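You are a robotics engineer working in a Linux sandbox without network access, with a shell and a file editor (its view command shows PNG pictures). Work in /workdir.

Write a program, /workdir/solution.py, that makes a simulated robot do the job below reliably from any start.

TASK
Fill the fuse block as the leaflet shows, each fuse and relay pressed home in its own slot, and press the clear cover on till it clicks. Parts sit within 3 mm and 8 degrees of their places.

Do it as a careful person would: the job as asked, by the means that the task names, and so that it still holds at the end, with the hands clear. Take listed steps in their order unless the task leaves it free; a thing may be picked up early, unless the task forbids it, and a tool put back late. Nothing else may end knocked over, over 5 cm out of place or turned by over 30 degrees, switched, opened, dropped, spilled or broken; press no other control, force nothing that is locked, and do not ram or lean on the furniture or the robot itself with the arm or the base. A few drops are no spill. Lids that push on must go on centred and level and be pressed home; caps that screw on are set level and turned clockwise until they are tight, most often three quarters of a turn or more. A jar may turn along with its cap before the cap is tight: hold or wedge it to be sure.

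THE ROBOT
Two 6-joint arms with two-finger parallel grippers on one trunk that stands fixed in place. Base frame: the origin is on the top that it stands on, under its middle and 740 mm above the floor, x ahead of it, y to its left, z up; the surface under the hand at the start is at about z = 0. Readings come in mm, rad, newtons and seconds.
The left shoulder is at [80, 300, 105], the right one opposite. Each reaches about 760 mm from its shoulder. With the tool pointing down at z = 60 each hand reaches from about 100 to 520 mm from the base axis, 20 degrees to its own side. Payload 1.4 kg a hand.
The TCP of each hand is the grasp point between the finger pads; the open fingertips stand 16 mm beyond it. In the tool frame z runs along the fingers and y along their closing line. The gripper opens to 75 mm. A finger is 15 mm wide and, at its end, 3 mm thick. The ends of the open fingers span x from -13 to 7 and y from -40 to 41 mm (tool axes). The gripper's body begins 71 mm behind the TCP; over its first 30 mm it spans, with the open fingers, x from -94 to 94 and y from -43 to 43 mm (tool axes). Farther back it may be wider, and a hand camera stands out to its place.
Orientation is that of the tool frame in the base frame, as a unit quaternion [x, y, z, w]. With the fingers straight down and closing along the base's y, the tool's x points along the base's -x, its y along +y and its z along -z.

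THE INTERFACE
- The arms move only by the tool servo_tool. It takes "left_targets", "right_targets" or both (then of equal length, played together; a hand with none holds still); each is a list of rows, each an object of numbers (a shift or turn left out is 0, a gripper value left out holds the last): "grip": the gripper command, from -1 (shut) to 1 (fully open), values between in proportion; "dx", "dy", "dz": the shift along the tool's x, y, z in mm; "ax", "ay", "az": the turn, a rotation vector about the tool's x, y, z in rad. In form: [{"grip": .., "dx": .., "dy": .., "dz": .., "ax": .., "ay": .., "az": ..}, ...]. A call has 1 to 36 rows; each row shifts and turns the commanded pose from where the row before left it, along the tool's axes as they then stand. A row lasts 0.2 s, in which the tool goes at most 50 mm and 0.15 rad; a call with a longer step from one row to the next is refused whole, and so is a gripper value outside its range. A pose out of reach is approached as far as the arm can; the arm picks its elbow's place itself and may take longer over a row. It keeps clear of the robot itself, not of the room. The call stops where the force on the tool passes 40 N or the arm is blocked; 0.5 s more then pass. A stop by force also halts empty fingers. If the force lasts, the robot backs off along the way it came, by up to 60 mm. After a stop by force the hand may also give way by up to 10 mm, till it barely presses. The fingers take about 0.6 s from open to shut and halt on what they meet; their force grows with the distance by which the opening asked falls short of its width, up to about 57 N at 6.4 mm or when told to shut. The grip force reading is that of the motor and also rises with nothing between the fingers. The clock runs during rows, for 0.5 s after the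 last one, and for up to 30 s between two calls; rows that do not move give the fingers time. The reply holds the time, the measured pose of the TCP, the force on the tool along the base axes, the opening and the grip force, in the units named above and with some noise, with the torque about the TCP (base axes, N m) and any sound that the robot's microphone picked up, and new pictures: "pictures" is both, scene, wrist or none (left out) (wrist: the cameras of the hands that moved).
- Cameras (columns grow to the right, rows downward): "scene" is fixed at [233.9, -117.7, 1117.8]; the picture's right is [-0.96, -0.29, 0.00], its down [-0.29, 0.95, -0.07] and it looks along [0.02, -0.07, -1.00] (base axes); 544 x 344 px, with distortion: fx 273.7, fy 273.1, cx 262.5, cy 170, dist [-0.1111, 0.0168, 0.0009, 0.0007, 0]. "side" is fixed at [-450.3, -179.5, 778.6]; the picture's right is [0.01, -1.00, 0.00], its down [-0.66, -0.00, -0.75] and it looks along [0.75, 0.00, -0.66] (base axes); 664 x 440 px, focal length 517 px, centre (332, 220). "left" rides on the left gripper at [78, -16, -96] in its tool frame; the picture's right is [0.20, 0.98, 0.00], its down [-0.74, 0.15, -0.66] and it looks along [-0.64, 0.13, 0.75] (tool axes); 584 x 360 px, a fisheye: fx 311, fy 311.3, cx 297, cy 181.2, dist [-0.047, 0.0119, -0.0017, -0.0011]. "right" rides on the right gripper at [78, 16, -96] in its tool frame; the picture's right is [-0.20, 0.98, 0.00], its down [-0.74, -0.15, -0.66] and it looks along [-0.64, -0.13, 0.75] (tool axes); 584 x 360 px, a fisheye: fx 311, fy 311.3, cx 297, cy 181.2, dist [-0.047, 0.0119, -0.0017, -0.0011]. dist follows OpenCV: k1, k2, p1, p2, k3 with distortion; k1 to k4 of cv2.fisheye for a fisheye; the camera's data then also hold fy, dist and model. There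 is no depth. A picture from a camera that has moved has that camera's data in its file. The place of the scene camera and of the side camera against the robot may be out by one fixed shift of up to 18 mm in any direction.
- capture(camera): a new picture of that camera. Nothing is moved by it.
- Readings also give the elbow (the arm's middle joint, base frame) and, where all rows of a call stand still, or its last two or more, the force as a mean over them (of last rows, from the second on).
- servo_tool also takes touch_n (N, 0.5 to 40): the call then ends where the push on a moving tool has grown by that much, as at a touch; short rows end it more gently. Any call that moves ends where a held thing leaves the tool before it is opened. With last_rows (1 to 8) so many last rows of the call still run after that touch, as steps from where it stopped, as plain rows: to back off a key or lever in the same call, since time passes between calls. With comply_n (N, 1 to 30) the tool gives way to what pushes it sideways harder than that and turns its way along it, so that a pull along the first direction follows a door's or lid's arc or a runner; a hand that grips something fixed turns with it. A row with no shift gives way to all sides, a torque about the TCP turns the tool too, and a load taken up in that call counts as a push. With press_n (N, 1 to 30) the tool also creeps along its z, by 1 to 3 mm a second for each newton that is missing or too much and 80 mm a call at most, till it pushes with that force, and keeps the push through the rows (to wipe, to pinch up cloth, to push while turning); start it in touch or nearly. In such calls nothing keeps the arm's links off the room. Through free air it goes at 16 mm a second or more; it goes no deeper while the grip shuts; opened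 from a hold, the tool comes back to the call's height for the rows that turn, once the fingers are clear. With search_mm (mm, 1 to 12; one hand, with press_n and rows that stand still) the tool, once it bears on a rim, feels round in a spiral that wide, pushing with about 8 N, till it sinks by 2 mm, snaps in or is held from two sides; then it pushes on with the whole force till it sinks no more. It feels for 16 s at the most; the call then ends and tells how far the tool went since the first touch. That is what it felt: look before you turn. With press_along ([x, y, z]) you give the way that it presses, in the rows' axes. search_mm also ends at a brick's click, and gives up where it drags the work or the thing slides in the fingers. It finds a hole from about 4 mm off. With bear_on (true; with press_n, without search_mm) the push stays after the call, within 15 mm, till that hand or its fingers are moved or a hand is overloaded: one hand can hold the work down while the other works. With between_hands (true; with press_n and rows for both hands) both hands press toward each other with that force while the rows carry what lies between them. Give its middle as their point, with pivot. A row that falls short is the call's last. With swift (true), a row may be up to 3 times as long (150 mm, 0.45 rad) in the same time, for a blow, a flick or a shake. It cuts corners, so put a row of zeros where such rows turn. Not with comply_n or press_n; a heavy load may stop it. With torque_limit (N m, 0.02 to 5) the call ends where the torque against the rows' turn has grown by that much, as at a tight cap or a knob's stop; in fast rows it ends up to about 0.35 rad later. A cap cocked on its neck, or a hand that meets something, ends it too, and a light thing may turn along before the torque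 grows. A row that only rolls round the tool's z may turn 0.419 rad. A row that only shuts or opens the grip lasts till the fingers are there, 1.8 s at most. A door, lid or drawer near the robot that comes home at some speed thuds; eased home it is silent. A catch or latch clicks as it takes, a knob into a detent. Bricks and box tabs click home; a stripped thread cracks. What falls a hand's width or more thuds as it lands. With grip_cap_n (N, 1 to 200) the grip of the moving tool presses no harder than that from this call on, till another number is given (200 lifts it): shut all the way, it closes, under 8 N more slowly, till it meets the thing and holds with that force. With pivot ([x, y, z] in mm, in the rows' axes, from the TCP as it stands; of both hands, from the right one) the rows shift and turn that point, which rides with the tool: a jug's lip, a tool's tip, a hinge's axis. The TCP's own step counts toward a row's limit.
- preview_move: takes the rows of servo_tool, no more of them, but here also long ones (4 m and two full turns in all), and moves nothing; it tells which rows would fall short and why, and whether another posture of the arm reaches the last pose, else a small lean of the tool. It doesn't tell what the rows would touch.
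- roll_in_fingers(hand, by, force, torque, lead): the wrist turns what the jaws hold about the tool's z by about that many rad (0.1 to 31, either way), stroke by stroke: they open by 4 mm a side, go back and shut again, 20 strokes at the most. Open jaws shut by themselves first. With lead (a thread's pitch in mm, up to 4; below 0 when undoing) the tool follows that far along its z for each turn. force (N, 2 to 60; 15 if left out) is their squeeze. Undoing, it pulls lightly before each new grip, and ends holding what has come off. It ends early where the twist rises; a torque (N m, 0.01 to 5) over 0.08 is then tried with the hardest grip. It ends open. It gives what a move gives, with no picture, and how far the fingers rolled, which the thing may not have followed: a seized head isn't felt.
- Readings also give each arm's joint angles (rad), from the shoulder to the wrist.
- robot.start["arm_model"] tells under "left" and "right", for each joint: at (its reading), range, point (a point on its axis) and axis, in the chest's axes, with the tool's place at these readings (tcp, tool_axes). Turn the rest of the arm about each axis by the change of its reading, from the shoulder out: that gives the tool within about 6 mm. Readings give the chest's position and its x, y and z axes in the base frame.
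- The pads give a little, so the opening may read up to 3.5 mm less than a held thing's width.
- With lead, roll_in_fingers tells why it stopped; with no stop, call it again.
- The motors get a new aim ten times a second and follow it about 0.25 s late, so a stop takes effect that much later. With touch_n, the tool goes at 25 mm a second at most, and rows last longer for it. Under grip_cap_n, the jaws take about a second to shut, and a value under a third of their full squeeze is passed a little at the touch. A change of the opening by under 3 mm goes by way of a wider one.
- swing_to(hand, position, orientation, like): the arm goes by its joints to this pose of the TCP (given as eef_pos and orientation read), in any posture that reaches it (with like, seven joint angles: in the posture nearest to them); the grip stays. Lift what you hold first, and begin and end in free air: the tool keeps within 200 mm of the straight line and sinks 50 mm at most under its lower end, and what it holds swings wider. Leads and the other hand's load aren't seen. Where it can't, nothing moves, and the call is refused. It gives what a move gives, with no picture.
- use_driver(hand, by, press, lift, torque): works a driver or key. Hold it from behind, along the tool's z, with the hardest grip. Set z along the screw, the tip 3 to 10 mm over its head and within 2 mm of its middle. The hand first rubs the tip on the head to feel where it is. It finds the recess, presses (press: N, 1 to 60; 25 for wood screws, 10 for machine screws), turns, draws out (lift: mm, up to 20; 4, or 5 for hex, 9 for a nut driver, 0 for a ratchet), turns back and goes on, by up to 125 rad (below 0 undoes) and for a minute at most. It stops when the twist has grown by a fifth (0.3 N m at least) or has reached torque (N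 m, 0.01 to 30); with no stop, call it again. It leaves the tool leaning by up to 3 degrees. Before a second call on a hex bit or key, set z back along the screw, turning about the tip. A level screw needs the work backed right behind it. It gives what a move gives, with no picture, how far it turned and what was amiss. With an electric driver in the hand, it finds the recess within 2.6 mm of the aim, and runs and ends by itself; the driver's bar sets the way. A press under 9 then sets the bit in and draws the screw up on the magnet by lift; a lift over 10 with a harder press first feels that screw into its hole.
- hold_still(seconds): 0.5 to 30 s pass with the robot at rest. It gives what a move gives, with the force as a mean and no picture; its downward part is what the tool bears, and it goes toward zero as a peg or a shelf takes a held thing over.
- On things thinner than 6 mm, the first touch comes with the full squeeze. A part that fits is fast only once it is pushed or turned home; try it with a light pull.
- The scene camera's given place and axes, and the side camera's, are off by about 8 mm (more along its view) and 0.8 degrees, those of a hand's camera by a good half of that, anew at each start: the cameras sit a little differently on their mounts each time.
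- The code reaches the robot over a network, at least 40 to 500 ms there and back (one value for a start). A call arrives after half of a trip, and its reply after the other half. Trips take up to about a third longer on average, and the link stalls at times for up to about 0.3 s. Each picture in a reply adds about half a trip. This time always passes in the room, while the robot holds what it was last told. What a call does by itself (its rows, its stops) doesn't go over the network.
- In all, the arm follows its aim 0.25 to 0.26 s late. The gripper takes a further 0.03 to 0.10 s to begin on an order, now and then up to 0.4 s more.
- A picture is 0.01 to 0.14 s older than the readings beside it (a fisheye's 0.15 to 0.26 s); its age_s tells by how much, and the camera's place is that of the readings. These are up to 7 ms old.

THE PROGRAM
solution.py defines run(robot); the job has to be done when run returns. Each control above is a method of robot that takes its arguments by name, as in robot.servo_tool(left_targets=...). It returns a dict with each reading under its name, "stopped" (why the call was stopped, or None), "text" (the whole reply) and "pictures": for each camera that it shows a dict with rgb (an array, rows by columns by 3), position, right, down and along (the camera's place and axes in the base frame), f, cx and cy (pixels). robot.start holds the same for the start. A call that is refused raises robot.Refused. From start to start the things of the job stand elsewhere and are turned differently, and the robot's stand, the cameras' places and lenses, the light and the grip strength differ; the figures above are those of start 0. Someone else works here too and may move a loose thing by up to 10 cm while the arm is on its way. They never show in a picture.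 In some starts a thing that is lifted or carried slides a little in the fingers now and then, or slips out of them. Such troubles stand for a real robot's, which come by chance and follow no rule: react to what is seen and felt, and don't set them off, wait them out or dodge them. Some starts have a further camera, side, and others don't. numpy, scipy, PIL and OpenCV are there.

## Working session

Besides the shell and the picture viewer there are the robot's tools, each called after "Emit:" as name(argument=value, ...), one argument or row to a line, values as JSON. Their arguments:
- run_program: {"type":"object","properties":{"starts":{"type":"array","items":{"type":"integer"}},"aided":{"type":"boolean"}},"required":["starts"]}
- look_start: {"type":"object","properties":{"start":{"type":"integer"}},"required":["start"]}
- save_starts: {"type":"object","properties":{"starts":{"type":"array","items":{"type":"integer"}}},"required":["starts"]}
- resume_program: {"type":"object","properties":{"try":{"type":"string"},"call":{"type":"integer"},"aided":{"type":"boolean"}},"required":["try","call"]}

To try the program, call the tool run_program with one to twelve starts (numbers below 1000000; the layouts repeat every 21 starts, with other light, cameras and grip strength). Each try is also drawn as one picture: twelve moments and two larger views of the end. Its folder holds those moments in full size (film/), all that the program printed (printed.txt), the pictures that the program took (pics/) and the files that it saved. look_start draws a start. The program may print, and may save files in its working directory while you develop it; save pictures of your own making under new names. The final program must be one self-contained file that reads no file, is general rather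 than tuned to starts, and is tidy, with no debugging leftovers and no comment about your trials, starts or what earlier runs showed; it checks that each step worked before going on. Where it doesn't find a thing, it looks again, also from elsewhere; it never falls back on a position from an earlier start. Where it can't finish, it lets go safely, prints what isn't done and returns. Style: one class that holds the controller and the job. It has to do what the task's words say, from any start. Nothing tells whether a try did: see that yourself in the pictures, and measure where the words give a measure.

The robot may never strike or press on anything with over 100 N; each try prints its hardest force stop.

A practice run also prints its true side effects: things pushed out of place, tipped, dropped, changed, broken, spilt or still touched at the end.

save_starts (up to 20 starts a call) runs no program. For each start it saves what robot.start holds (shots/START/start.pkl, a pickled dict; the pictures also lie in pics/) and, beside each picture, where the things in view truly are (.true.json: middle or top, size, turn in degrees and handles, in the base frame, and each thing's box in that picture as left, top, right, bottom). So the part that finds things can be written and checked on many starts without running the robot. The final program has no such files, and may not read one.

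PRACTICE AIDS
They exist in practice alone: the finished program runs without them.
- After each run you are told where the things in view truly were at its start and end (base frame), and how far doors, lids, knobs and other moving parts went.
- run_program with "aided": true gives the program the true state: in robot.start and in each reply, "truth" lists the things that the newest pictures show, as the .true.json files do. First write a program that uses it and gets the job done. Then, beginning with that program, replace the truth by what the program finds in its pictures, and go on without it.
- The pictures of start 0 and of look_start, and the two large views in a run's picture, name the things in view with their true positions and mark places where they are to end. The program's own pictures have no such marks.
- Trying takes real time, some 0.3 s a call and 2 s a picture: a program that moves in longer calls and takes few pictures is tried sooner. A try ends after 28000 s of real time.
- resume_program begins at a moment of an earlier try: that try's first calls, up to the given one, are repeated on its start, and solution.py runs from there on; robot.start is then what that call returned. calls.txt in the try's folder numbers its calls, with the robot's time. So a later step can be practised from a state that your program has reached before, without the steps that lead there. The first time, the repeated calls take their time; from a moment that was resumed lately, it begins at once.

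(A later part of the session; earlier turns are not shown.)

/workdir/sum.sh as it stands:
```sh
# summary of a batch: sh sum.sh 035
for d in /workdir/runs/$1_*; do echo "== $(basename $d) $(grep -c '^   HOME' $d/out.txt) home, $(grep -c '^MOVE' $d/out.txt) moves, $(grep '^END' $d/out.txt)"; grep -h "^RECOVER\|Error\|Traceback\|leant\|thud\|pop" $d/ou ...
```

```bash
cd /workdir; sh sum.sh 045 2>&1 | cut -c1-220 | head -80; grep -v "miss\|note\|held\|closed" runs/045_start75/out.txt | cut -c1-200 | head -70
```

```text
== 045_start52 0 home, 0 moves, END 12 3 cpu 4 03:22:52
== 045_start57 12 home, 17 moves, END 1034 457 cpu 55 03:42:02
== 045_start58 12 home, 15 moves, END 905 439 cpu 54 03:40:34
== 045_start60 12 home, 16 moves, END 952 443 cpu 50 03:41:10
== 045_start62 12 home, 19 moves, END 1028 473 cpu 68 03:42:19
RECOVER 290 it does not lie as thought w 49.30 False
RECOVER 300 it does not lie as thought w 55.80 False
== 045_start75 12 home, 23 moves, END 1191 589 cpu 70 03:45:39
RECOVER 88 the arm was stopped on its way w 0.10 True
      ! 146 357  ['heard: pop'] w 17.90
RECOVER 272 the hand was stopped above it w 34.40 False
start 03:22:29
SURVEY 25 78
      scan 0.60
      scan 0.47
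      scan 0.35
      scan 0.22
      scan 0.16
      scan 0.09
      scan 0.06
      scan 0.04
      peak 0.89 [  94.5 -130.5  -20. ]
      peak 0.87 [ 235.5 -187.5  -40. ]
      peak 0.87 [202.5  73.5 -31. ]
      peak 0.74 [ 217.5 -163.5    6. ]
      peak 0.68 [55.5 31.5  6. ]
      peak 0.54 [   7.5 -211.5  -31. ]
      peak 0.43 [ 481.5 -298.5    6. ]
      peak 0.38 [-235.5  112.5  -40. ]
      peak 0.37 [-421.5  -22.5  -40. ]
      peak 0.36 [-49.5 -13.5   6. ]
      peak 0.35 [ 157.5 -208.5  -31. ]
      worths [0.76 0.74 0.41]
      resolve relay white True [ 1.11  0.59  0.96 -0.31  0.98  0.    0.43  0.  ] True
      worths [0.48 0.04]
      worths [1.08 0.48 0.04]
      resolve relay grey True [ 0.97  0.49  0.66 -0.25  0.88 -0.2   0.42  0.  ] True
      worths [0.6  0.08 0.05]
      worths [1.01 0.54 0.08]
      resolve relay grey True [0.99 0.58 0.82 1.07 0.72 0.69 0.57 0.  ] True
      peak 0.85 [-415.5  -40.5  -40. ]
      peak 0.75 [-184.5 -118.5  -40. ]
      peak 0.32 [-373.5  -49.5    6. ]
      peak 0.31 [-196.5 -148.5    6. ]
      peak 0.24 [-148.5 -121.5    6. ]
      worths [0.55 0.12 0.05]
      worths [0.85 0.42 0.08]
      worths [0.87 0.85 0.42]
      resolve maxi green True [1.12 0.53 0.67 0.15 0.7  0.82 0.92 0.18] True
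      worths [0.36 0.25 0.17]
      worths [1.02 0.36 0.25]
      worths [1.1  1.02 0.36]
      resolve maxi green True [ 1.16  0.5   0.64 -0.33  0.69  0.86  0.94  0.43] True
      peak 0.83 [-238.5   97.5  -40. ]
      worths [0.24 0.14]
      worths [1.14 0.24 0.11]
      worths [1.14 1.02 0.13]
      resolve maxi orange True [1.19 0.63 0.84 1.19 0.77 0.86 0.91 0.12] True
      peak 0.90 [  1.5 -76.5 -31. ]
      peak 0.85 [-202.5   43.5  -20. ]
      peak 0.19 [-187.5   61.5    6. ]
      worths [0.73 0.68 0.33]
      resolve small red True [1.24 0.71 0.89 0.05 0.8  0.85 0.91 0.33] True
      worths [1.37 0.93 0.29]
      resolve small red True [1.11 0.75 0.83 0.   0.82 0.21 0.47 0.8 ] True
      peak 0.90 [-181.5  100.5  -31. ]
      peak 0.82 [ -43.5 -106.5  -31. ]
      peak 0.35 [-181.5   73.5    6. ]
      peak 0.25 [-154.5   85.5  -20. ]
      worths [1.23 0.7  0.2 ]
      resolve small blue True [ 0.73  0.32  0.8   0.93  0.73 -0.41  0.14  0.11] True
      worths [0.8  0.59 0.28]
      resolve small blue True [ 0.94  0.35  0.85 -0.84  0.78 -0.46  0.47  0.58] True
      peak 0.88 [-118.5   22.5  -31. ]
      peak 0.64 [-106.5    4.5  -20. ]
      peak 0.22 [-115.5   46.5  -40. ]
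      worths [1.31 0.35 0.28]
      worths [1.31 0.98 0.23]
      resolve small yellow True [1.26 0.87 0.67 0.41 0.82 0.86 0.86 0.31] True
   parts rw[94, -131] rg[223, -175] rg[204, 72]/90 mg[-423, -39]/90 mg[-189, -127]/90 mo[-247, 97]/90 sr[6, -73]/90 sr[-202, 40] sb[-176, 98] sb[-47, -109] sy[-113, 19]/90 cb[306, 193]
MOVE n 77 t 220 red small at [-202.   40.  -19.] right  x 0 0 open 33.10 33.10 HOME [ 70. -41.   0.]
```

```bash
cd /workdir; cat src/h_hand*
```

```text
    # ---- Taking a part and putting it down ----

    @staticmethod
    def lowest(frame, points):
        return apply(frame, points)[:, 2].min()

    def hover(self, part, move):
        """The tool's pose above a part, from which the hand's camera sees it between the fingers."""
        tool = part.frame @ move.pick
        top = apply(part.frame, part.shape.corners)[:, 2].max()
        return shifted(tool, np.clip(top + 20 - self.lowest(tool, FINGER_END), 35, 45) * (Z - tool[:3, 2] * (0.8, 0.8, 0)))

    def search_near(self, part, view, frame, axis, reach, cost):
        """The pose that suits a view best, of those shifted across an axis and turned about it; each mm has a cost."""
        shape, clues, options = part.shape, [self.clues(view, part, frame)], []
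        shifts = grid((2 * reach + 0.5,) * 2, 2).reshape(-1, 3) @ raising(axis)
        for angle in np.arange(-9, 10, 3) * DEG:
            trial = turned(frame, turn(angle * axis @ frame[:3, :3]), shape.middle)
            fills = self.coverage([view], clues, shape.size, np.resize(trial[:3, :3], (len(shifts), 3, 3)),
                                  apply(frame, shape.middle) + shifts)[2]
            scores = self.search_outline(view, shape, trial, shifts) + 0.4 * fills
            scores -= cost * np.hypot(np.linalg.norm(shifts * (1, 1, 0.4), axis=1), 50 * angle)
            options.append((scores.max(), fills[scores.argmax()], shifted(trial, shifts[scores.argmax()])))
        return max(options, key=lambda option: option[0])[1:]

    def confirm(self, part, view):
        """Corrects a part's place from a view; it stays sure only if it is seen to lie as thought.

        Less is asked of a part that was found in the same place again.
        """
        part.sure, shape = False, part.shape
        grazing = ramp(unit(view.pose[:3, 3] - self.middle(part))[2], 0.7, 0.3)
        fill, start = self.search_near(part, view, part.frame, Z, 9, 0.005)
        lying = self.leaning_prior(shape, part.frame, part.flat, 0.3 + grazing)

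        def prior(frame):
            return np.r_[lying(frame), grazing * (apply(frame, shape.middle) - self.middle(part))[:2] / 0.4]

        frame = self.fit_shape([view], shape, start, part.colour, prior, (0,) * 4)[0]
        edges, blade_edges = self.agreement([view], shape, frame)
        self.trace('confirm', fill, edges, blade_edges, grazing, difference(part.frame, frame) * (1, 1, 1, 57, 57, 57))
        if edges > 0.45 + 0.17 * ramp(fill + blade_edges, 0.55, 0.2) - 0.1 * min(part.failures, 2):
            part.frame, part.sure = frame, True

    def approach(self, part, move):
        """Takes the open hand over a part and makes sure that it still lies there."""
        self.set_opening(move.arm, move.opening)
        self.travel(move.arm, self.posture(move.arm, self.hover(part, move)), still=1)
        self.confirm(part, self.look(move.arm))
        if not part.sure:
            raise Setback("it does not lie as thought")

    def fit_held(self, part, view, doubt, ground=None):
        """Corrects how a part sits in the fingers from a view; ground is the block's pose if the part rests on it."""
        shape, tool = part.shape, self.tool(view.arm, view.joints)
        hold = inverse(tool) @ self.search_near(part, view, tool @ part.hold, tool[:3, 1], 7, 0.03)[1]

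        def prior(frame):
            now = inverse(tool) @ frame
            slide = apply(now, shape.middle) - apply(hold, shape.middle)
            gap = self.lowest(inverse(ground) @ frame, part.foot) if ground is not None else 0
            return np.r_[slide / (doubt, 0.5, doubt), turn_vector(now[:3, :3] @ hold[:3, :3].T) / 0.012, gap / 0.2]

        reaches = (3, 0, 0, 0, 0) if part.colour in HUES else (0,) * 5
        part.hold = inverse(tool) @ self.fit_shape([view], shape, tool @ hold, part.colour, prior, reaches)[0]

    def take(self, part, move):
        """Lowers the open hand around a part, onto its support if the part is thin, and lifts it."""
        arm, shape, tool = move.arm, part.shape, part.frame @ move.pick
        heights, holder = apply(part.frame, shape.corners)[:, 2], self.holder_of(part)
        support = holder.shape.size[2] if holder else heights.min()
        if holder:
            tool = shifted(tool, (support - self.lowest(tool, FINGER_END)) * Z)
        touches = self.lowest(tool, FINGER_END) < support + 1.5
        rise = heights.max() + 5 - self.lowest(tool, FINGER_END)
        self.settle(arm, shifted(tool, rise * Z), 1.0 if part.kind == "small" else 1.5)
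        if not self.move_by(arm, -(rise + 3 * touches) * Z, still=1):
            raise Setback("the hand was stopped above it")
        tool = self.tool(arm)
        if touches:
            tool = shifted(tool, (support - self.lowest(tool, FINGER_END)) * Z)
        self.shut(arm)
        body = np.abs(move.axes[:, 1]) @ shape.size
        if not body - 4 < self.width(arm) < move.width + 1.5:
            self.set_opening(arm, move.opening)
            raise Setback("the fingers did not close on it squarely")
        found = inverse(tool) @ part.frame
        axes = turn(np.cross(found[:3, :3] @ move.axes[:, 1], Y)) @ found[:3, :3]
        beside = axes[1, 2] * (self.width(arm) + 1.2 - body) / 2
        part.hold = pose(apply(found, shape.middle) * (1, 0, 1) + beside * Y - axes @ shape.middle, axes)
        part.width, part.carried, arm.load = self.width(arm), True, apply(part.hold, shape.corners)
        if move.target.slot and heights.min() > FACE_Z - 3 and part.frame[2, 2] < 0.6:
            part.foot = shape.corners[heights < heights.min() + 1].mean(0, keepdims=True)
            view = self.look(arm)
            self.fit_held(part, view, 2, self.seen_block(view, self.block))
        if holder:
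            self.pry_out(arm, holder)
        self.rise(arm, 45)
        self.check_hold(arm, part)

    def holder_of(self, part):
        """The holder in which a part is wedged, with its blades across the holder's slots, or None."""
        points = apply(part.frame, part.shape.corners)
        for holder in self.holders:
            sunk = distance_to_solids(points, [solid(holder.frame, *holder.shape.boxes[0])]).min() < -1.5
            if sunk and part.frame[2, 2] > 0.95 and abs(part.frame[:3, 0] @ holder.frame[:3, 0]) < 0.7:
                return holder
        return None

    def pry_out(self, arm, holder):
        """Levers a wedged part out over a fingertip, since its holder is light enough to come along if it is pulled."""
        tool = shifted(self.tool(arm, arm.command), -8 * Z)
        side = np.sign(tool[:3, 1] @ (holder.frame[:3, 3] - tool[:3, 3]))
        fulcrum = TIP + side * (self.width(arm) / 2 + 3) * Y
        self.send(arm, [self.posture(arm, turned(tool, turn(X * side * angle), fulcrum))
                        for angle in np.arange(0, 61, 4) * DEG], still=2)

    def check_hold(self, arm, part):
        if abs(self.width(arm) - part.width) > 2:
            raise Setback("it is not between the fingers")

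    def let_go(self, part, move):
        """Opens the hand and takes it up from a part."""
        arm = move.arm
        self.set_opening(arm, move.release)
        part.carried, arm.load = False, np.zeros((0, 3))
        self.rise(arm, 45)

    def put_down(self, part, move):
        arm, frame = move.arm, move.target.frame
        tool = frame @ inverse(part.hold)
        self.travel(arm, self.posture(arm, shifted(tool, 40 * Z)))
        self.check_hold(arm, part)
        self.glide(arm, shifted(tool, 6 * Z), lag=True)
        self.move_by(arm, -9 * Z, 2.5, still=1)
        self.check_hold(arm, part)
        middle = apply(self.tool(arm) @ part.hold, part.shape.middle)
        part.frame = self.resting(part.shape, levelled(frame[:3, :3]), np.r_[middle[:2], self.lowest(frame, part.shape.corners)])
        part.flat = True
        self.let_go(part, move)

    # ---- Pressing a part home ----

    def push(self, arm, start, point, forces):
        """Leans on a point with a series of forces, by aiming the soft joints beyond a posture.

        Gives False if that is more than the joints can give in this posture, or than there is room for.
        """
        local = apply(inverse(self.tool(arm)), point)
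        lever = slopes(lambda joints: apply(self.tool(arm, joints), local), arm.joints)
        strains, path = np.array(forces) @ lever / STIFFNESS, []
        if np.abs(strains).max() > 13 * DEG or np.linalg.norm(strains @ lever.T, axis=1).max() > 108:
            return False
        for strain in strains:
            path += self.in_steps(arm, (path or [arm.command])[-1], start + strain, 12)
        part_way = self.allowed(arm, path)
        self.send(arm, part_way, still=2)
        return len(part_way) == len(path)

    def press(self, arm, start, point, forces):
        """Presses down harder and harder until a catch is heard, and eases off again; False if it could not."""
        done = all(self.latched or self.push(arm, start, point, [-force * Z]) for force in forces)
        self.push(arm, start, point, [-3 * Z])
        return done

    def insert(self, part, move, forces):
        """Stands a part lightly on its slot and, once it sinks, presses it in with some forces; else tries just beside."""
        arm, slot, block = move.arm, inverse(self.block) @ move.target.frame, self.block
        length, drift, self.latched = BLADE_LENGTHS[part.kind], np.zeros(3), False
        part.foot = part.shape.corners[:, 2].min() * Z[None]

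        def tool(shift):
            return block @ shifted(slot, shift + length * Z) @ inverse(part.hold)

        def offset():
            return apply(inverse(block) @ self.tool(arm) @ part.hold, part.foot[0]) - apply(slot, part.foot[0] + length * Z)

        def entering(shift):
            """How likely the part is to go in from a place, for each of the places where its slot may truly be."""
            return ramp(np.linalg.norm((PECKS - shift) * (0.8, 1, 0), axis=-1), 2.0, 0.7)

        self.travel(arm, self.posture(arm, tool(30 * Z)), still=1)
        self.check_hold(arm, part)
        view = self.look(arm)
        block = self.seen_block(view, block)
        self.fit_held(part, view, 0.5)
        chances = (1.5 + (PECKS ** 2).sum(1)) ** -2
        for _ in range(10):
            aim = PECKS[(entering(PECKS[:, None]) @ chances).argmax()]
            self.settle(arm, tool(aim - drift + 3 * Z), 1.0, 2)
            self.move_by(arm, -6.5 * Z, 1.5, still=1)
            self.check_hold(arm, part)
            view = self.look(arm)
            block = self.seen_block(view, block)
            if slant(self.tool(arm)) < 25 * DEG and part.kind in ("small", "maxi"):
                self.fit_held(part, view, 2, block)
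            level, off = offset()[2], (offset() - aim) * (1, 1, 0)
            drift += 0.4 * off
            self.note(part, np.r_[aim[:2], off[:2], level, getattr(view, 'patches', 0)])
            if level < -4 or entering(offset()) @ chances > 0.3 * entering(aim) @ chances:
                point = apply(self.tool(arm) @ part.hold, part.foot[0])
                start = self.posture(arm, shifted(self.tool(arm, arm.command), -block[:3, :3] @ off))
                self.push(arm, start, point, [1.5 * side * way - 2 * Z for way in block[:3, 1::-1].T for side in (1, -1)] + [-2 * Z])
                firm = self.press(arm, start, point, PRESSES[:1])
                if not self.latched:
                    view = self.look(arm)
                    block = self.seen_block(view, block)
                    self.note(part, np.r_[offset(), getattr(view, 'patches', 0)])
                if self.latched or offset()[2] < max(-4, min(level - (1.5 if firm else 0.6), -2)):
                    self.press(arm, start, point, forces)
                    part.frame, part.flat = shifted(move.target.frame, length / 2 * Z), True
                    return self.let_go(part, move)
                chances *= 1 - 0.85 * entering(offset())
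            self.move_by(arm, (length + 5) * Z)
        raise Setback("it does not go into its slot")

    def press_from_above(self, part):
        """Presses a part that stands in its slot home with the fingertips."""
        arm, top = self.worker, apply(part.frame, part.shape.size[2] * Z)
        yaws = heading(self.block[:, 0]) + np.arange(4) * np.pi / 2
        tools = [pose(top, downward(yaw, pitch)) @ pose(-TIP) for pitch in np.arange(0, 40, 10) * DEG for yaw in yaws]
        tools = [tool for tool in tools if all(self.joints_for(arm, shifted(tool, up * Z), 0.1) is not None for up in (-10, 40))]
        if not tools:
            raise Setback("it is out of reach")
        tool = min(tools, key=lambda tool: 4 * slant(tool) + abs(self.posture(arm, tool)[5]))
        self.set_opening(arm, 0)
        self.travel(arm, self.posture(arm, shifted(tool, 30 * Z)))
        self.settle(arm, shifted(tool, 5 * Z), 1.5, 2)
        self.move_by(arm, -9 * Z, 2.5)
        self.press(arm, arm.command, top, PRESSES)
        self.rise(arm, 40)
```

```bash
cd /workdir; sed -n '/^MOVE n 77/,/n 16[0-9]/p' runs/045_start75/out.txt | cut -c1-220 | head -90; echo ......; grep -n "RECOVER 272" runs/045_start75/out.txt; grep -B14 -A40 "RECOVER 272" runs/045_start75/out.txt | cut -c1-200
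```

```text
MOVE n 77 t 220 red small at [-202.   40.  -19.] right  x 0 0 open 33.10 33.10 HOME [ 70. -41.   0.]
      confirm 0.91 0.71 0.36 0.00 [-0.52  0.44 -0.07 -0.03  0.01 -0.2 ]
       T-me [-11.2  -3.    0.5] yaw 0.0 tilt 0 (me 0)
      miss [1.78 1.08 4.33]
      miss [ 0.16 -0.19 -2.93]
      miss [ 0.59 -0.71 -0.54]
      closed 17.80 [-1.81 -0.01  0.06]
      ! 88 247 stopped in row 22 (right hand): the held thing left the tool; the commanded pose is now th ['stopped in row 22 (right hand): the held thing left the tool; the commanded pose is now the measured one'] w 0.1
RECOVER 88 the arm was stopped on its way w 0.10 True
FIND AGAIN 90 red small
      worths []
      worths [1.44]
      worths [1.44 1.44]
      resolve small red True [1.17 0.99 0.93 0.42 0.79 0.73 0.83 0.15] True
   parts rw[94, -131] rg[223, -175] rg[204, 72]/90 mg[-423, -39]/90 mg[-189, -127]/90 mo[-247, 97]/90 sr[6, -73]/90 sr[67, -31]/90 sb[-176, 98] sb[-47, -109] sy[-113, 19]/90 cb[306, 193]
MOVE n 97 t 262 red small at [ 67. -31.   3.] right  x 0 0 open 33.10 33.10 to [-6. 31.  3.]
      confirm 0.94 0.79 0.78 0.00 [-0.93  0.07  0.49  0.    0.73  0.02]
       T-me [-11.2  -0.6   0.5] yaw -90.0 tilt 90 (me 90)
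      miss [-2.36 -0.69 -1.57]
      miss [ 0.08 -0.29 -0.29]
      closed 17.90 [0.03 0.   0.02]
MOVE n 110 t 288 red small at [ 1. 32.  3.] right  x 40 50 open 33.10 33.10 SLOT [-70. -41.   0.]
      confirm 0.83 0.62 0.84 0.00 [ 1.28  0.02 -0.81 -0.01  1.95  0.  ]
       T-me [-9.3 -2.2  0.5] yaw 14.0 tilt 90 (me 90)
      miss [-1.28  0.6   0.5 ]
      miss [-0.9  -0.34  0.51]
      closed 17.70 [-0.11  0.08 -0.01]
      held True 22 moved [-0.59 -0.13  0.24] [-0.08 -0.01  0.09] [0.69 0.81] w 17.70 T-me [-9.9 -1.9  0.4] yaw 12.0 tilt 90 (me 90)
      held False 32 moved [ 0.02 -0.03  0.24] [-0.12  0.18  0.14] [0.89 0.62] w 17.70 T-me [-11.1  -1.1  -1. ] yaw 90.0 tilt 1 (me 1)
      miss [-1.   -1.45 -1.15]
      miss [ 0.34 -0.03 -0.06]
      note [ 0.    0.   -0.79  0.66 -0.78 10.  ] False T-me [-11.6  -1.   -0.2] yaw 90.0 tilt 0 (me 0)
      press 12.00 True False [ 0.7  0.8 11.6]
      ! 130 326  ['heard: snap'] w 17.70
FIND AGAIN 133 red small
      worths []
      worths [1.3]
      worths [1.42 1.3 ]
      resolve small red True [0.92 0.51 0.93 0.   0.74 0.   0.17 0.89] True
   parts rw[94, -131] rg[223, -175] rg[204, 72]/90 mg[-423, -39]/90 mg[-189, -127]/90 mo[-247, 97]/90 sr[6, -73]/90 sr[-71, -41] sb[-176, 98] sb[-47, -109] sy[-113, 19]/90 cb[306, 193]
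MOVE n 139 t 344 red small at [-71. -41.   8.] right  x 0 0 open 33.10 33.10 HOME [ 70. -41.   0.]
      confirm 0.97 0.84 0.07 0.00 [-0.04  0.02 -0.02 -0.04 -0.02 -0.16]
       T-me [-10.6  -2.3  -1. ] yaw 90.0 tilt 1 (me 0)
      miss [ 0.41  0.44 -1.36]
      closed 17.90 [-0.31  0.09 -0.22]
      ! 146 357  ['heard: pop'] w 17.90
      held False 27 moved [-0.09 -0.01  0.09] [-0.   -0.38  0.  ] [0.74 0.54] w 17.90 T-me [-10.8  -1.3  -0.8] yaw 90.0 tilt 0 (me 1)
      miss [ 1.38  1.17 -0.7 ]
      miss [-0.56 -0.53 -0.49]
      held True 25 moved [-0.04 -0.28  0.09] [ 0.07 -0.16  0.04] [0.69 0.72] w 17.90 T-me [-11.   -1.7  -0.2] yaw 90.0 tilt 0 (me 0)
      note [ 0.    0.    0.77 -0.34 -0.01 25.  ] False T-me [-11.   -1.7  -0.2] yaw 90.0 tilt 0 (me 0)
      ! 154 372  ['heard: snap'] w 17.90
      press 12.00 True True [-0.8 -0.1 11.1]
   HOME 377
MOVE n 158 t 377 blue small at [-176.   98.  -31.] right  x 0 0 open 29.10 33.10 HOME [ 35. -41.   0.]
      confirm 0.93 0.82 0.07 0.00 [-0.72 -0.25 -0.07 -0.03  0.   -1.55]
       T-me [-10.9  -1.7   0.5] yaw -121.0 tilt 0 (me 0)
      miss [-0.37 -0.79 -0.38]
      closed 17.80 [-0.03  0.01 -0.49]
      held False 23 moved [-0.13 -0.12  0.49] [ 0.08 -0.14 -0.06] [0.81 0.69] w 17.80 T-me [-10.9  -1.2   0.8] yaw -90.0 tilt 0 (me 0)
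      miss [-0.61 -1.23  0.82]
      miss [0.56 0.42 0.09]
      held True 21 moved [ 0.91 -0.12 -1.23] [ 0.09 -0.16 -0.06] [0.79 0.66] w 17.80 T-me [-10.5  -1.6  -0.3] yaw -90.0 tilt 0 (me 0)
      note [ 0.    0.   -0.14 -0.38 -0.04 21.  ] False T-me [-10.5  -1.6  -0.3] yaw -90.0 tilt 0 (me 0)
      ! 173 405  ['heard: snap'] w 17.80
      press 12.00 True True [-0.5 -1.1  9.5]
   HOME 410
MOVE n 177 t 410 yellow small at [-113.   19.  -31.] right  z 10 10 open 24.00 33.00 to [29. 36.  3.]
      confirm 0.91 0.84 0.69 0.00 [-1.8  -0.07  0.63 -0.01 -1.25 -0.  ]
       T-me [-9.7 -1.4  0.4] yaw 50.0 tilt 90 (me 90)
      miss [-0.07  0.65 -2.66]
      miss [-0.56  0.64 -0.05]
      closed 18.00 [ 0.25 -0.03  0.09]
MOVE n 190 t 435 yellow small at [36. 33.  3.] right  x 45 45 open 33.10 33.10 HOME [  0. -41.   0.]
      confirm 0.95 0.66 0.89 0.00 [ 0.55 -0.01 -0.8   0.01  0.68 -0.  ]
       T-me [-10.4  -1.8   0.5] yaw -24.0 tilt 90 (me 90)
      miss [-0.84 -1.5   1.07]
      miss [ 0.73  0.32 -0.02]
      closed 17.50 [ 0.98  0.51 -0.01]
      held True 22 moved [-1.08 -0.08  0.15] [-0.07  0.07  0.12] [0.5 0.9] w 17.50 T-me [-10.8  -2.6   0.6] yaw -25.0 tilt 90 (me 91)
      held False 30 moved [-0.25  0.06  0.77] [ 0.05  0.09 -0.09] [0.53 0.74] w 17.50 T-me [-11.8  -1.    0.3] yaw 90.0 tilt 1 (me 0)
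      miss [0.95 2.11 0.74]
      miss [-0.68  0.66 -0.23]
      note [ 0.    0.   -0.68  1.17 -0.86 17.  ] False T-me [-11.5  -1.4  -0.3] yaw 90.0 tilt 2 (me 1)
      press 12.00 False False [1.4 2.7 5.4]
      note [-0.54  1.13 -1.83 16.  ] False T-me [-11.2  -1.5   0.7] yaw 90.0 tilt 2 (me 1)
      miss [0.48 0.51 1.03]
      note [ 0.   -0.5  -0.09  1.04 -0.19 17.  ] False T-me [-12.   -1.7  -0.1] yaw 91.0 tilt 4 (me 1)
      press 12.00 False False [3.1 1.1 5.9]
      note [-0.05  0.5  -1.54 16.  ] False T-me [-11.6  -1.1   0.3] yaw 90.0 tilt 4 (me 1)
......
190:RECOVER 272 the hand was stopped above it w 34.40 False
      miss [1.02 0.76 0.83]
      miss [-0.58 -1.5  -0.35]
      held True 18 moved [ 0.63 -0.04 -0.75] [ 0.04 -0.26 -0.06] [0.7  0.81] w 17.80 T-me [-10.4  -2.2  -0.3] yaw -90.0 tilt 0 (me 1)
      note [ 0.    0.    1.15 -0.52 -0.02 18.  ] False T-me [-10.4  -2.2  -0.3] yaw -90.0 tilt 0 (me 1)
      ! 261 542  ['heard: snap'] w 17.80
      press 12.00 True True [ 0.4  0.7 11.3]
   HOME 548
MOVE n 265 t 548 red small at [  6. -73. -31.] right askew x 30 30 open 35.25 33.10 to [-6. 32.  3.]
      confirm 0.89 0.83 0.89 0.29 [-0.11 -0.06  0.49  0.    0.07 -0.01]
       T-me [-12.6  -1.7   0.5] yaw 101.0 tilt 90 (me 90)
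      miss [0.34 0.48 7.23]
      miss [0.32 0.48 6.75]
      miss [0.61 0.5  6.69]
      ! 272 564  ["right hand out of reach, approached as far as the arm can: row 4 (row 4: the arm would meet the robot's body; short by 4.0 mm and 0.0 rad)"] w 34.40
RECOVER 272 the hand was stopped above it w 34.40 False
FIND AGAIN 273 red small
      worths []
      worths [0.99]
      worths [0.99 0.91]
      resolve small red True [1.2  0.68 0.87 0.89 0.74 0.8  0.93 0.36] True
   parts rw[94, -131] rg[223, -175] rg[204, 72]/90 mg[-423, -39]/90 mg[-189, -127]/90 mo[-247, 97]/90 sr[7, -73]/90 cb[306, 193]
FIND AGAIN 280 red small
      worths []
      worths [1.04]
      worths [1.04 0.95]
      resolve small red True [1.11 0.46 0.86 0.12 0.68 0.8  0.75 0.6 ] True
   parts rw[94, -131] rg[223, -175] rg[204, 72]/90 mg[-423, -39]/90 mg[-189, -127]/90 mo[-247, 97]/90 sr[7, -74]/90 cb[306, 193]
MOVE n 286 t 600 red small at [  7. -74. -31.] right askew x 25 25 open 36.68 33.10 to [-6. 32.  3.]
      confirm 0.89 0.76 0.90 0.13 [-0.29 -0.04  1.19 -0.01  0.2  -0.  ]
       T-me [-12.3  -1.4   0.5] yaw 101.0 tilt 90 (me 90)
      miss [ -4.64  -0.37 -10.3 ]
      miss [-1.25 -1.04 -4.22]
      miss [ 0.52 -0.93 -1.4 ]
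      closed 17.80 [-0.75 -0.88 -2.03]
FIND AGAIN 300 red small
      worths []
      worths [1.27]
      worths [1.27 1.04]
      resolve small red True [1.03 0.68 0.87 0.01 0.62 0.75 0.83 0.34] True
   parts rw[94, -131] rg[223, -175] rg[204, 72]/90 mg[-423, -39]/90 mg[-189, -127]/90 mo[-247, 97]/90 sr[1, 33]/90 cb[306, 193]
MOVE n 306 t 646 red small at [ 1. 33.  3.] right  x 40 50 open 33.10 33.10 HOME [-70. -41.   0.]
      confirm 0.85 0.55 0.90 0.00 [-1.98  0.01 -1.31  0.    0.05  0.01]
       T-me [-9.7 -2.2  0.4] yaw 9.0 tilt 90 (me 90)
      miss [-0.92  0.34 -2.25]
      miss [-0.64 -0.12 -0.76]
      closed 17.70 [ 0.49 -0.08 -0.06]
      held True 15 moved [-0.3  -0.38  0.49] [ 0.05 -0.03 -0.06] [0.61 0.78] w 17.70 T-me [-9.5 -2.1  0.5] yaw 9.0 tilt 90 (me 90)
      held False 24 moved [0.09 0.08 0.24] [ 0.04  0.18 -0.07] [0.86 0.74] w 17.70 T-me [-11.   -2.1  -0.6] yaw 89.0 tilt 0 (me 1)
      miss [ 0.22 -0.73  0.7 ]
      note [ 0.    0.    0.01  0.53 -0.65  8.  ] False T-me [-11.7  -1.5  -0.4] yaw 89.0 tilt 1 (me 0)
      ! 323 681  ['heard: snap'] w 17.70
      press 12.00 True True [ 1.5  1.6 10.2]
   HOME 687
MOVE n 328 t 687 green maxi at [-423.  -39.  -40.] right  z 30 30 open 48.30 48.30 to [-25.  36.   4.]
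      confirm 0.77 0.68 0.93 0.30 [ 1.02  0.09  0.76 -0.02 -0.2   0.02]
```

View /workdir/runs/045_start75/film.png

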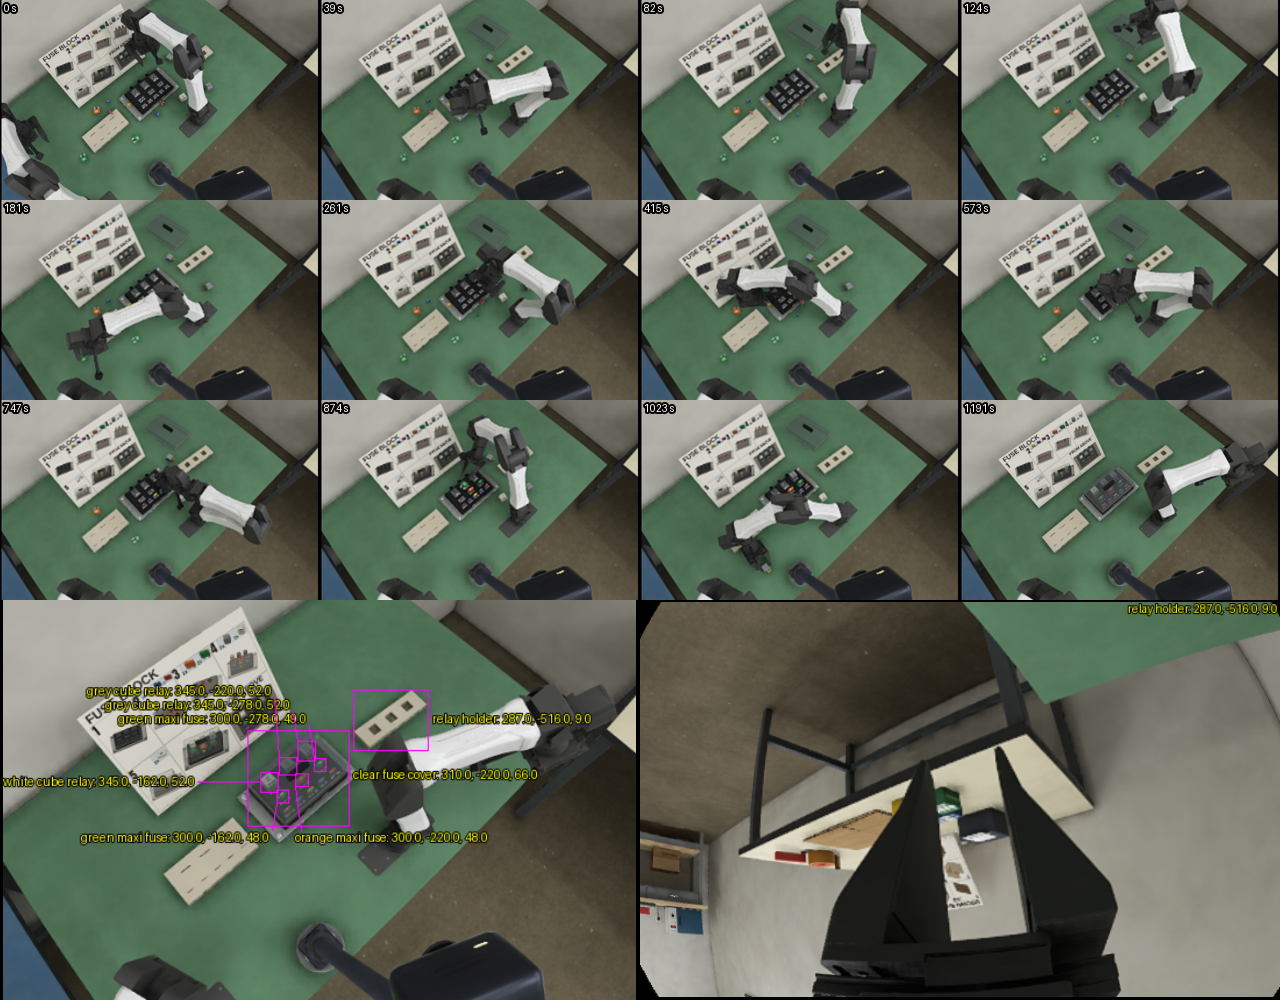

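```bash
cd /workdir; cat src/g_plan*
```

```text
    # ---- Planning how to hold a part and where to take it ----

    def fixtures(self):
        """The frames and boxes of the block and the holders: what a part may lie on."""
        boxes = [box((*PLATE_SIZE, PLATE_Z), -FACE_Z * Z), box((*BODY_SIZE, LEDGE_Z), -FACE_Z * Z),
                 box((*FACE_SIZE, FACE_Z), -FACE_Z * Z), box((130, 30, 18), (0, 66, -31))]
        boxes += [box((14, 14, 17), (x, y, -FACE_Z)) for x in (-117, 117) for y in (-60, 60)]
        return [(self.block, each) for each in boxes] + [(each.frame, each.shape.boxes[0]) for each in self.holders]

    def obstacles(self, part, margin=2.0):
        """The solids that the hand must miss when it takes a part, widened a little for what is not known."""
        solids = [solid(pose(), (-2000, -2000, -100), (2000, 2000, 0))] + self.backdrop()
        solids += [solid(frame, low - margin * (X + Y), high + margin * (X + Y)) for frame, (low, high) in self.fixtures()]
        for other in self.parts + [self.cover] * bool(self.cover):
            low, high = other.shape.corners.min(0), other.shape.corners.max(0)
            if other is part:
                solids += [solid(part.frame, *part.shape.boxes[1])] * (part is self.cover)
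            elif other is self.cover:
                solids += [solid(other.frame, low - 2 - 2 * margin, high + 2 + 2 * margin) for low, high in other.shape.boxes]
            elif other.sure:
                solids.append(solid(other.frame, low - margin, high + margin))
            else:
                reach = np.linalg.norm(other.shape.size) / 2 + 3
                middle = apply(other.frame, other.shape.middle)
                solids.append(solid(pose(middle), (-reach, -reach, -middle[2]), (reach, reach, np.ptp(other.shape.corners[:, 2]) - middle[2])))
        return solids

    @staticmethod
    def resting(shape, axes, place):
        """The pose of a part that rests with the given axes, its body's middle above a place."""
        return pose(place - axes @ shape.middle * (1, 1, 0) - (shape.corners @ axes[2]).min() * Z, axes)

    @staticmethod
    def ways_to_hold(frame):
        """Tool axes in a part's frame, with the jaws on two opposite faces and the fingers coming from above."""
        for axis, sign in product(range(3), (1, -1)):
            closing, first = sign * np.eye(3)[axis], np.roll(np.eye(3)[axis], 1)
            for angle in np.arange(0, 360, 5) * DEG if abs(frame[2, axis]) < 0.6 else ():
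                along = np.cos(angle) * first + np.sin(angle) * np.roll(first, 1)
                if frame[2, :3] @ along < -0.3:
                    yield np.stack([np.cross(closing, along), closing, along], 1)

    @staticmethod
    def grip(part, axes, frames):
        """The tool's pose in a part's frame: deep on the body, but above what the part rests on in each frame."""
        shape = part.shape
        place = shape.middle - axes @ (TIP - (5 + shape.size[2] / 9) * Z) - abs(axes[2, 1]) * BLADE_LENGTHS[part.kind] / 2 * Z
        tips = FINGER_END @ axes.T
        for frame in frames:
            up = frame[2, :3]
            floor = (shape.corners[:8] @ up).min() + (1.5 + shape.size[2] / 12) * (up[2] > 0.9)
            place = place + up * max(0.0, floor - ((tips + place) @ up).min())
        return pose(place, axes)

    def opening_for(self, arm, tool, width, solids, spare=0.0):
        """The widest useful opening with which the hand is clear at a pose and can rise from it, or None."""
        joints = self.joints_for(arm, tool, 0.04 + spare / 40)
        if joints is None or self.joints_for(arm, shifted(tool, 45 * Z)) is None:
            return None
        near = [each for each in solids if np.linalg.norm(np.maximum(np.abs(apply(each[0], tool[:3, 3])) - each[1], 0)) < 330]
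        for play in (14, 10, 7, 5):
            hand = self.hand_points(arm, min(width + play + spare, FULL_OPENING))
            gaps = self.gaps(arm, joints, near, hand)
            needed = np.full(len(gaps), 4.0 + spare)
            needed[:len(hand)] = np.linalg.norm((hand - TIP) * (1, 0, 1), axis=1) * (0.035 + spare / 100) - 0.8
            if (gaps > needed).all():
                return min(width + play, FULL_OPENING)
            if (gaps - needed).min() < -5 - play / 2:
                break
        return None

    def strain(self, arm, tool, spare):
        """How awkward a pose of the tool is for an arm; endless if it is out of reach."""
        joints = self.joints_for(arm, tool, 0.04 + spare / 40)
        return np.inf if joints is None else 4 * slant(tool) ** 2 + 0.03 * joints[5] ** 4 + 0.3 * max(0, 1 - joints[2])

    def square_grips(self, part, frame, target):
        """The grips that lie square on a part, for taking it from a pose to a target.

        One for a slot leaves the blades free, and has the camera high over a part that lies, to judge its place well.
        """
        most = 72 if not target.slot else 27 if part is self.cover else 57
        for axes in self.ways_to_hold(frame):
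            axis = int(np.abs(axes[:, 1]).argmax())
            unfit = target.slot and (axis == 2 or frame[2, 2] < 0.6 and frame[2, :3] @ axes[:, 0] < -0.35)
            if slant(target.frame[:3, :3] @ axes) < most * DEG and not unfit:
                grip = self.grip(part, axes, (frame, target.frame))
                width = part.shape.size[axis] + (axis == 2) * BLADE_LENGTHS[part.kind]
                yield Record(axes=axes, grip=grip, pick=grip, width=width, span=width,
                             cost={"cover": (1, 0, 9), "relay": (0, 0, 3)}.get(part.kind, (0, 1, 3))[axis])

    def askew_grips(self, part, frame, target):
        """Grips for tight places, off a part's middle and askew, so that the part only squares up as the jaws shut."""
        squares, size = list(self.square_grips(part, frame, target)), part.shape.size
        for index in self.random.integers(len(squares), size=4000) if squares else ():
            square, off = squares[index], self.random.uniform(-1, 1, 4) * self.random.uniform(0.3, 1)
            shift = (0.5 * off[0] * np.abs(square.axes[:, 0]) @ size, 0, -size.min() * off[1] ** 2)
            pick = turned(square.grip @ pose(shift), turn(0.4 * (off[2] * X + off[3] * Z)), TIP)
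            pads = apply(pick, TIP - 2.5 * Z + np.outer((-0.5, 0.5), square.width * Y)) - part.shape.middle
            if (np.abs(pads) * (1 - np.abs(square.axes[:, 1])) < size / 2).all():
                span = 2 * np.abs(apply(inverse(pick), part.shape.corners[:8 if part is self.cover else None])[:, 1]).max()
                yield Record(**dict(vars(square), pick=pick, span=span, cost=square.cost + 5 * off @ off))

    def feasible(self, arm, frame, grips, solids, spare=0.0, most=30):
        """The easiest of the grips with which a hand can take a part from a pose."""
        grips, chosen = [Record(**vars(grip)) for grip in grips], []
        for grip in grips:
            grip.arm, grip.source, grip.cost = arm, frame, grip.cost + self.strain(arm, frame @ grip.pick, spare)
        for grip in sorted(grips, key=lambda grip: grip.cost):
            if len(chosen) < most and grip.cost < np.inf:
                grip.opening = self.opening_for(arm, frame @ grip.pick, grip.span, solids, spare)
                chosen += [grip] * bool(grip.opening)
        return chosen

    def find_move(self, grips, targets, solids, spare=0.0):
        """The easiest move that takes a part with one of the grips to one of the targets, or None."""
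        options = [(grip.cost + self.strain(grip.arm, target.frame @ grip.grip, spare), grip, target)
                   for grip in grips for target in targets]
        for cost, grip, target in sorted(options, key=lambda option: option[0])[:60]:
            release = cost < np.inf and self.opening_for(grip.arm, target.frame @ grip.grip, grip.width, solids, spare)
            if release:
                return Record(**dict(vars(grip), cost=cost, target=target, release=release))
        return None

    def free_places(self, part, solids):
        """Places where a part can be put down in the working arm's reach: on the block's face, then on the mat."""
        reach = min(np.linalg.norm(np.ptp(part.shape.corners, axis=0)), LID[1]) / 2 + 12
        face = apply(self.block, [(x, 33, 0) for x in (0, -35, 35, -70, 70)] if part.kind in ("small", "maxi") else np.zeros((0, 3)))
        mat = apply(self.block, grid((900, 600), 1 / 30).reshape(-1, 3)) * (1, 1, 0)
        local, out = apply(inverse(self.block), mat)[:, :2], np.linalg.norm((mat - self.worker.base)[:, :2], axis=1)
        inside = (local > BENCH_LOW + 60 + reach).all(1) & (local < BENCH_HIGH - 60 - reach).all(1)
        mat = mat[inside & (out > 165 + reach) & (out < 375 + reach) & (mat[:, 0] > 65 + reach) & (np.hypot(*mat.T[:2]) > 115 + reach)]
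        room = np.minimum(distance_to_solids(mat + 5 * Z, solids[1:]), 85 + reach)
        mat = mat[np.argsort(-room)][:(room > reach).sum()]
        chosen = list(face[distance_to_solids(face + (reach + 1) * Z, solids) > reach - 1])
        for place in mat:
            if all(np.linalg.norm(place - other) > 50 for other in chosen) and len(chosen) < 16:
                chosen.append(place)
        return chosen

    def seats(self, slot):
        """The targets that a slot offers: only a relay has a wrong way round."""
        return [Record(frame=self.block @ slot.place @ pose(axes=turn(Z * flip)), slot=slot)
                for flip in ((0,) if slot.kind == "relay" else (0, np.pi))]

    def move_onward(self, part, frame, slot, places, solids, spare=0.0):
        """The working arm's move that brings a part from a pose into its slot, or else turns it the right way up."""
        if frame[2, 2] > 0.6 or frame[2, 2] > -0.6 and part.kind != "relay":
            groups = [self.seats(slot)]
        else:
            # It is let go short of a quarter turn, and tips the rest of the way by itself.
            ups = [Y - 0.4 * Z, -Y - 0.4 * Z] if frame[2, 2] < -0.6 else [Z + 0.17 * frame[2, :3]]
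            groups = [[Record(frame=self.resting(part.shape, turn(Z * yaw) @ raising(up), place), slot=None)
                       for place in places if place[2] < 1
                       for yaw in heading(place - self.worker.base) + np.arange(8) * np.pi / 4] for up in ups]
        for targets in filter(None, groups):
            grips = self.feasible(self.worker, frame, self.square_grips(part, frame, targets[0]), solids, spare)
            move = self.find_move(grips, targets, solids, spare)
            if move:
                return move
        return None

    def move_aside(self, part, slot, places, solids):
        """A move that lays a part flat in a free place, if possible in one from which it can go onward; or None."""
        level = levelled(part.frame[:3, :3])
        for (ways, margin), arm in product(((self.square_grips, 2), (self.askew_grips, 1.5), (self.askew_grips, 0.5)),
                                           (self.worker, self.helper)):
            grips = self.feasible(arm, part.frame, ways(part, part.frame, Record(frame=pose(axes=level), slot=None)),
                                  self.obstacles(part, margin), most=15)
            fallback = None
            for place in places if grips else ():
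                moves = []
                for yaw in np.arange(0, 360, 15) * DEG:
                    stage = Record(frame=self.resting(part.shape, turn(Z * yaw) @ level, place), slot=None)
                    clear = place[2] > 1 or distance_to_solids(apply(stage.frame, part.shape.points), solids[1:]).min() > 8
                    first = clear and self.find_move(grips, [stage], solids)
                    onward = first and slot and self.move_onward(part, stage.frame, slot, places, solids, 4)
                    if onward:
                        moves.append((first.cost + onward.cost, yaw, first))
                    elif first and (fallback is None or first.cost < fallback.cost):
                        fallback = first
                if moves:
                    return min(moves)[2]
            if fallback:
                return fallback
        return None

    def slots_for(self, part, slot, solids):
        """The slots that a part may be taken to: its own, or for a fuse also an empty one in which to take a new grip.

        A fuse that lies goes in with the hand leaning, for which there may be no room beside the arm's post.
        """
        if part.colour not in HUES:
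            return [slot]
        others = [other for other in self.slots if other.kind == slot.kind and not other.part and other is not slot]
        slots = [slot] + sorted(others, key=lambda other: -self.distance_to_slot(other))
        if part.frame[2, 2] > 0.6:
            return slots
        lying = pose(axes=turn(X * np.pi / 2))
        for each in slots:
            for seat in self.seats(each):
                for grip in self.square_grips(part, lying, seat):
                    tool = seat.frame @ grip.grip
                    if slant(tool) > 48 * DEG and self.opening_for(self.worker, tool, grip.width, solids, 4):
                        return [each]
        return [slot]

    def distance_to_slot(self, slot):
        return np.linalg.norm(apply(self.block, slot.place[:3, 3]) - self.worker.base)

    def plan(self, part, slot):
        """The next move for a part: onward if that can be done, or else aside; None if no hand can take it."""
        solids = self.obstacles(part)
        places, slots = self.free_places(part, solids), self.slots_for(part, slot, solids) if slot else [None]
        moves = (self.move_onward(part, part.frame, each, places, solids) for each in slots if each)
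        return next(filter(None, moves), None) or self.move_aside(part, slots[0], places, solids)
```

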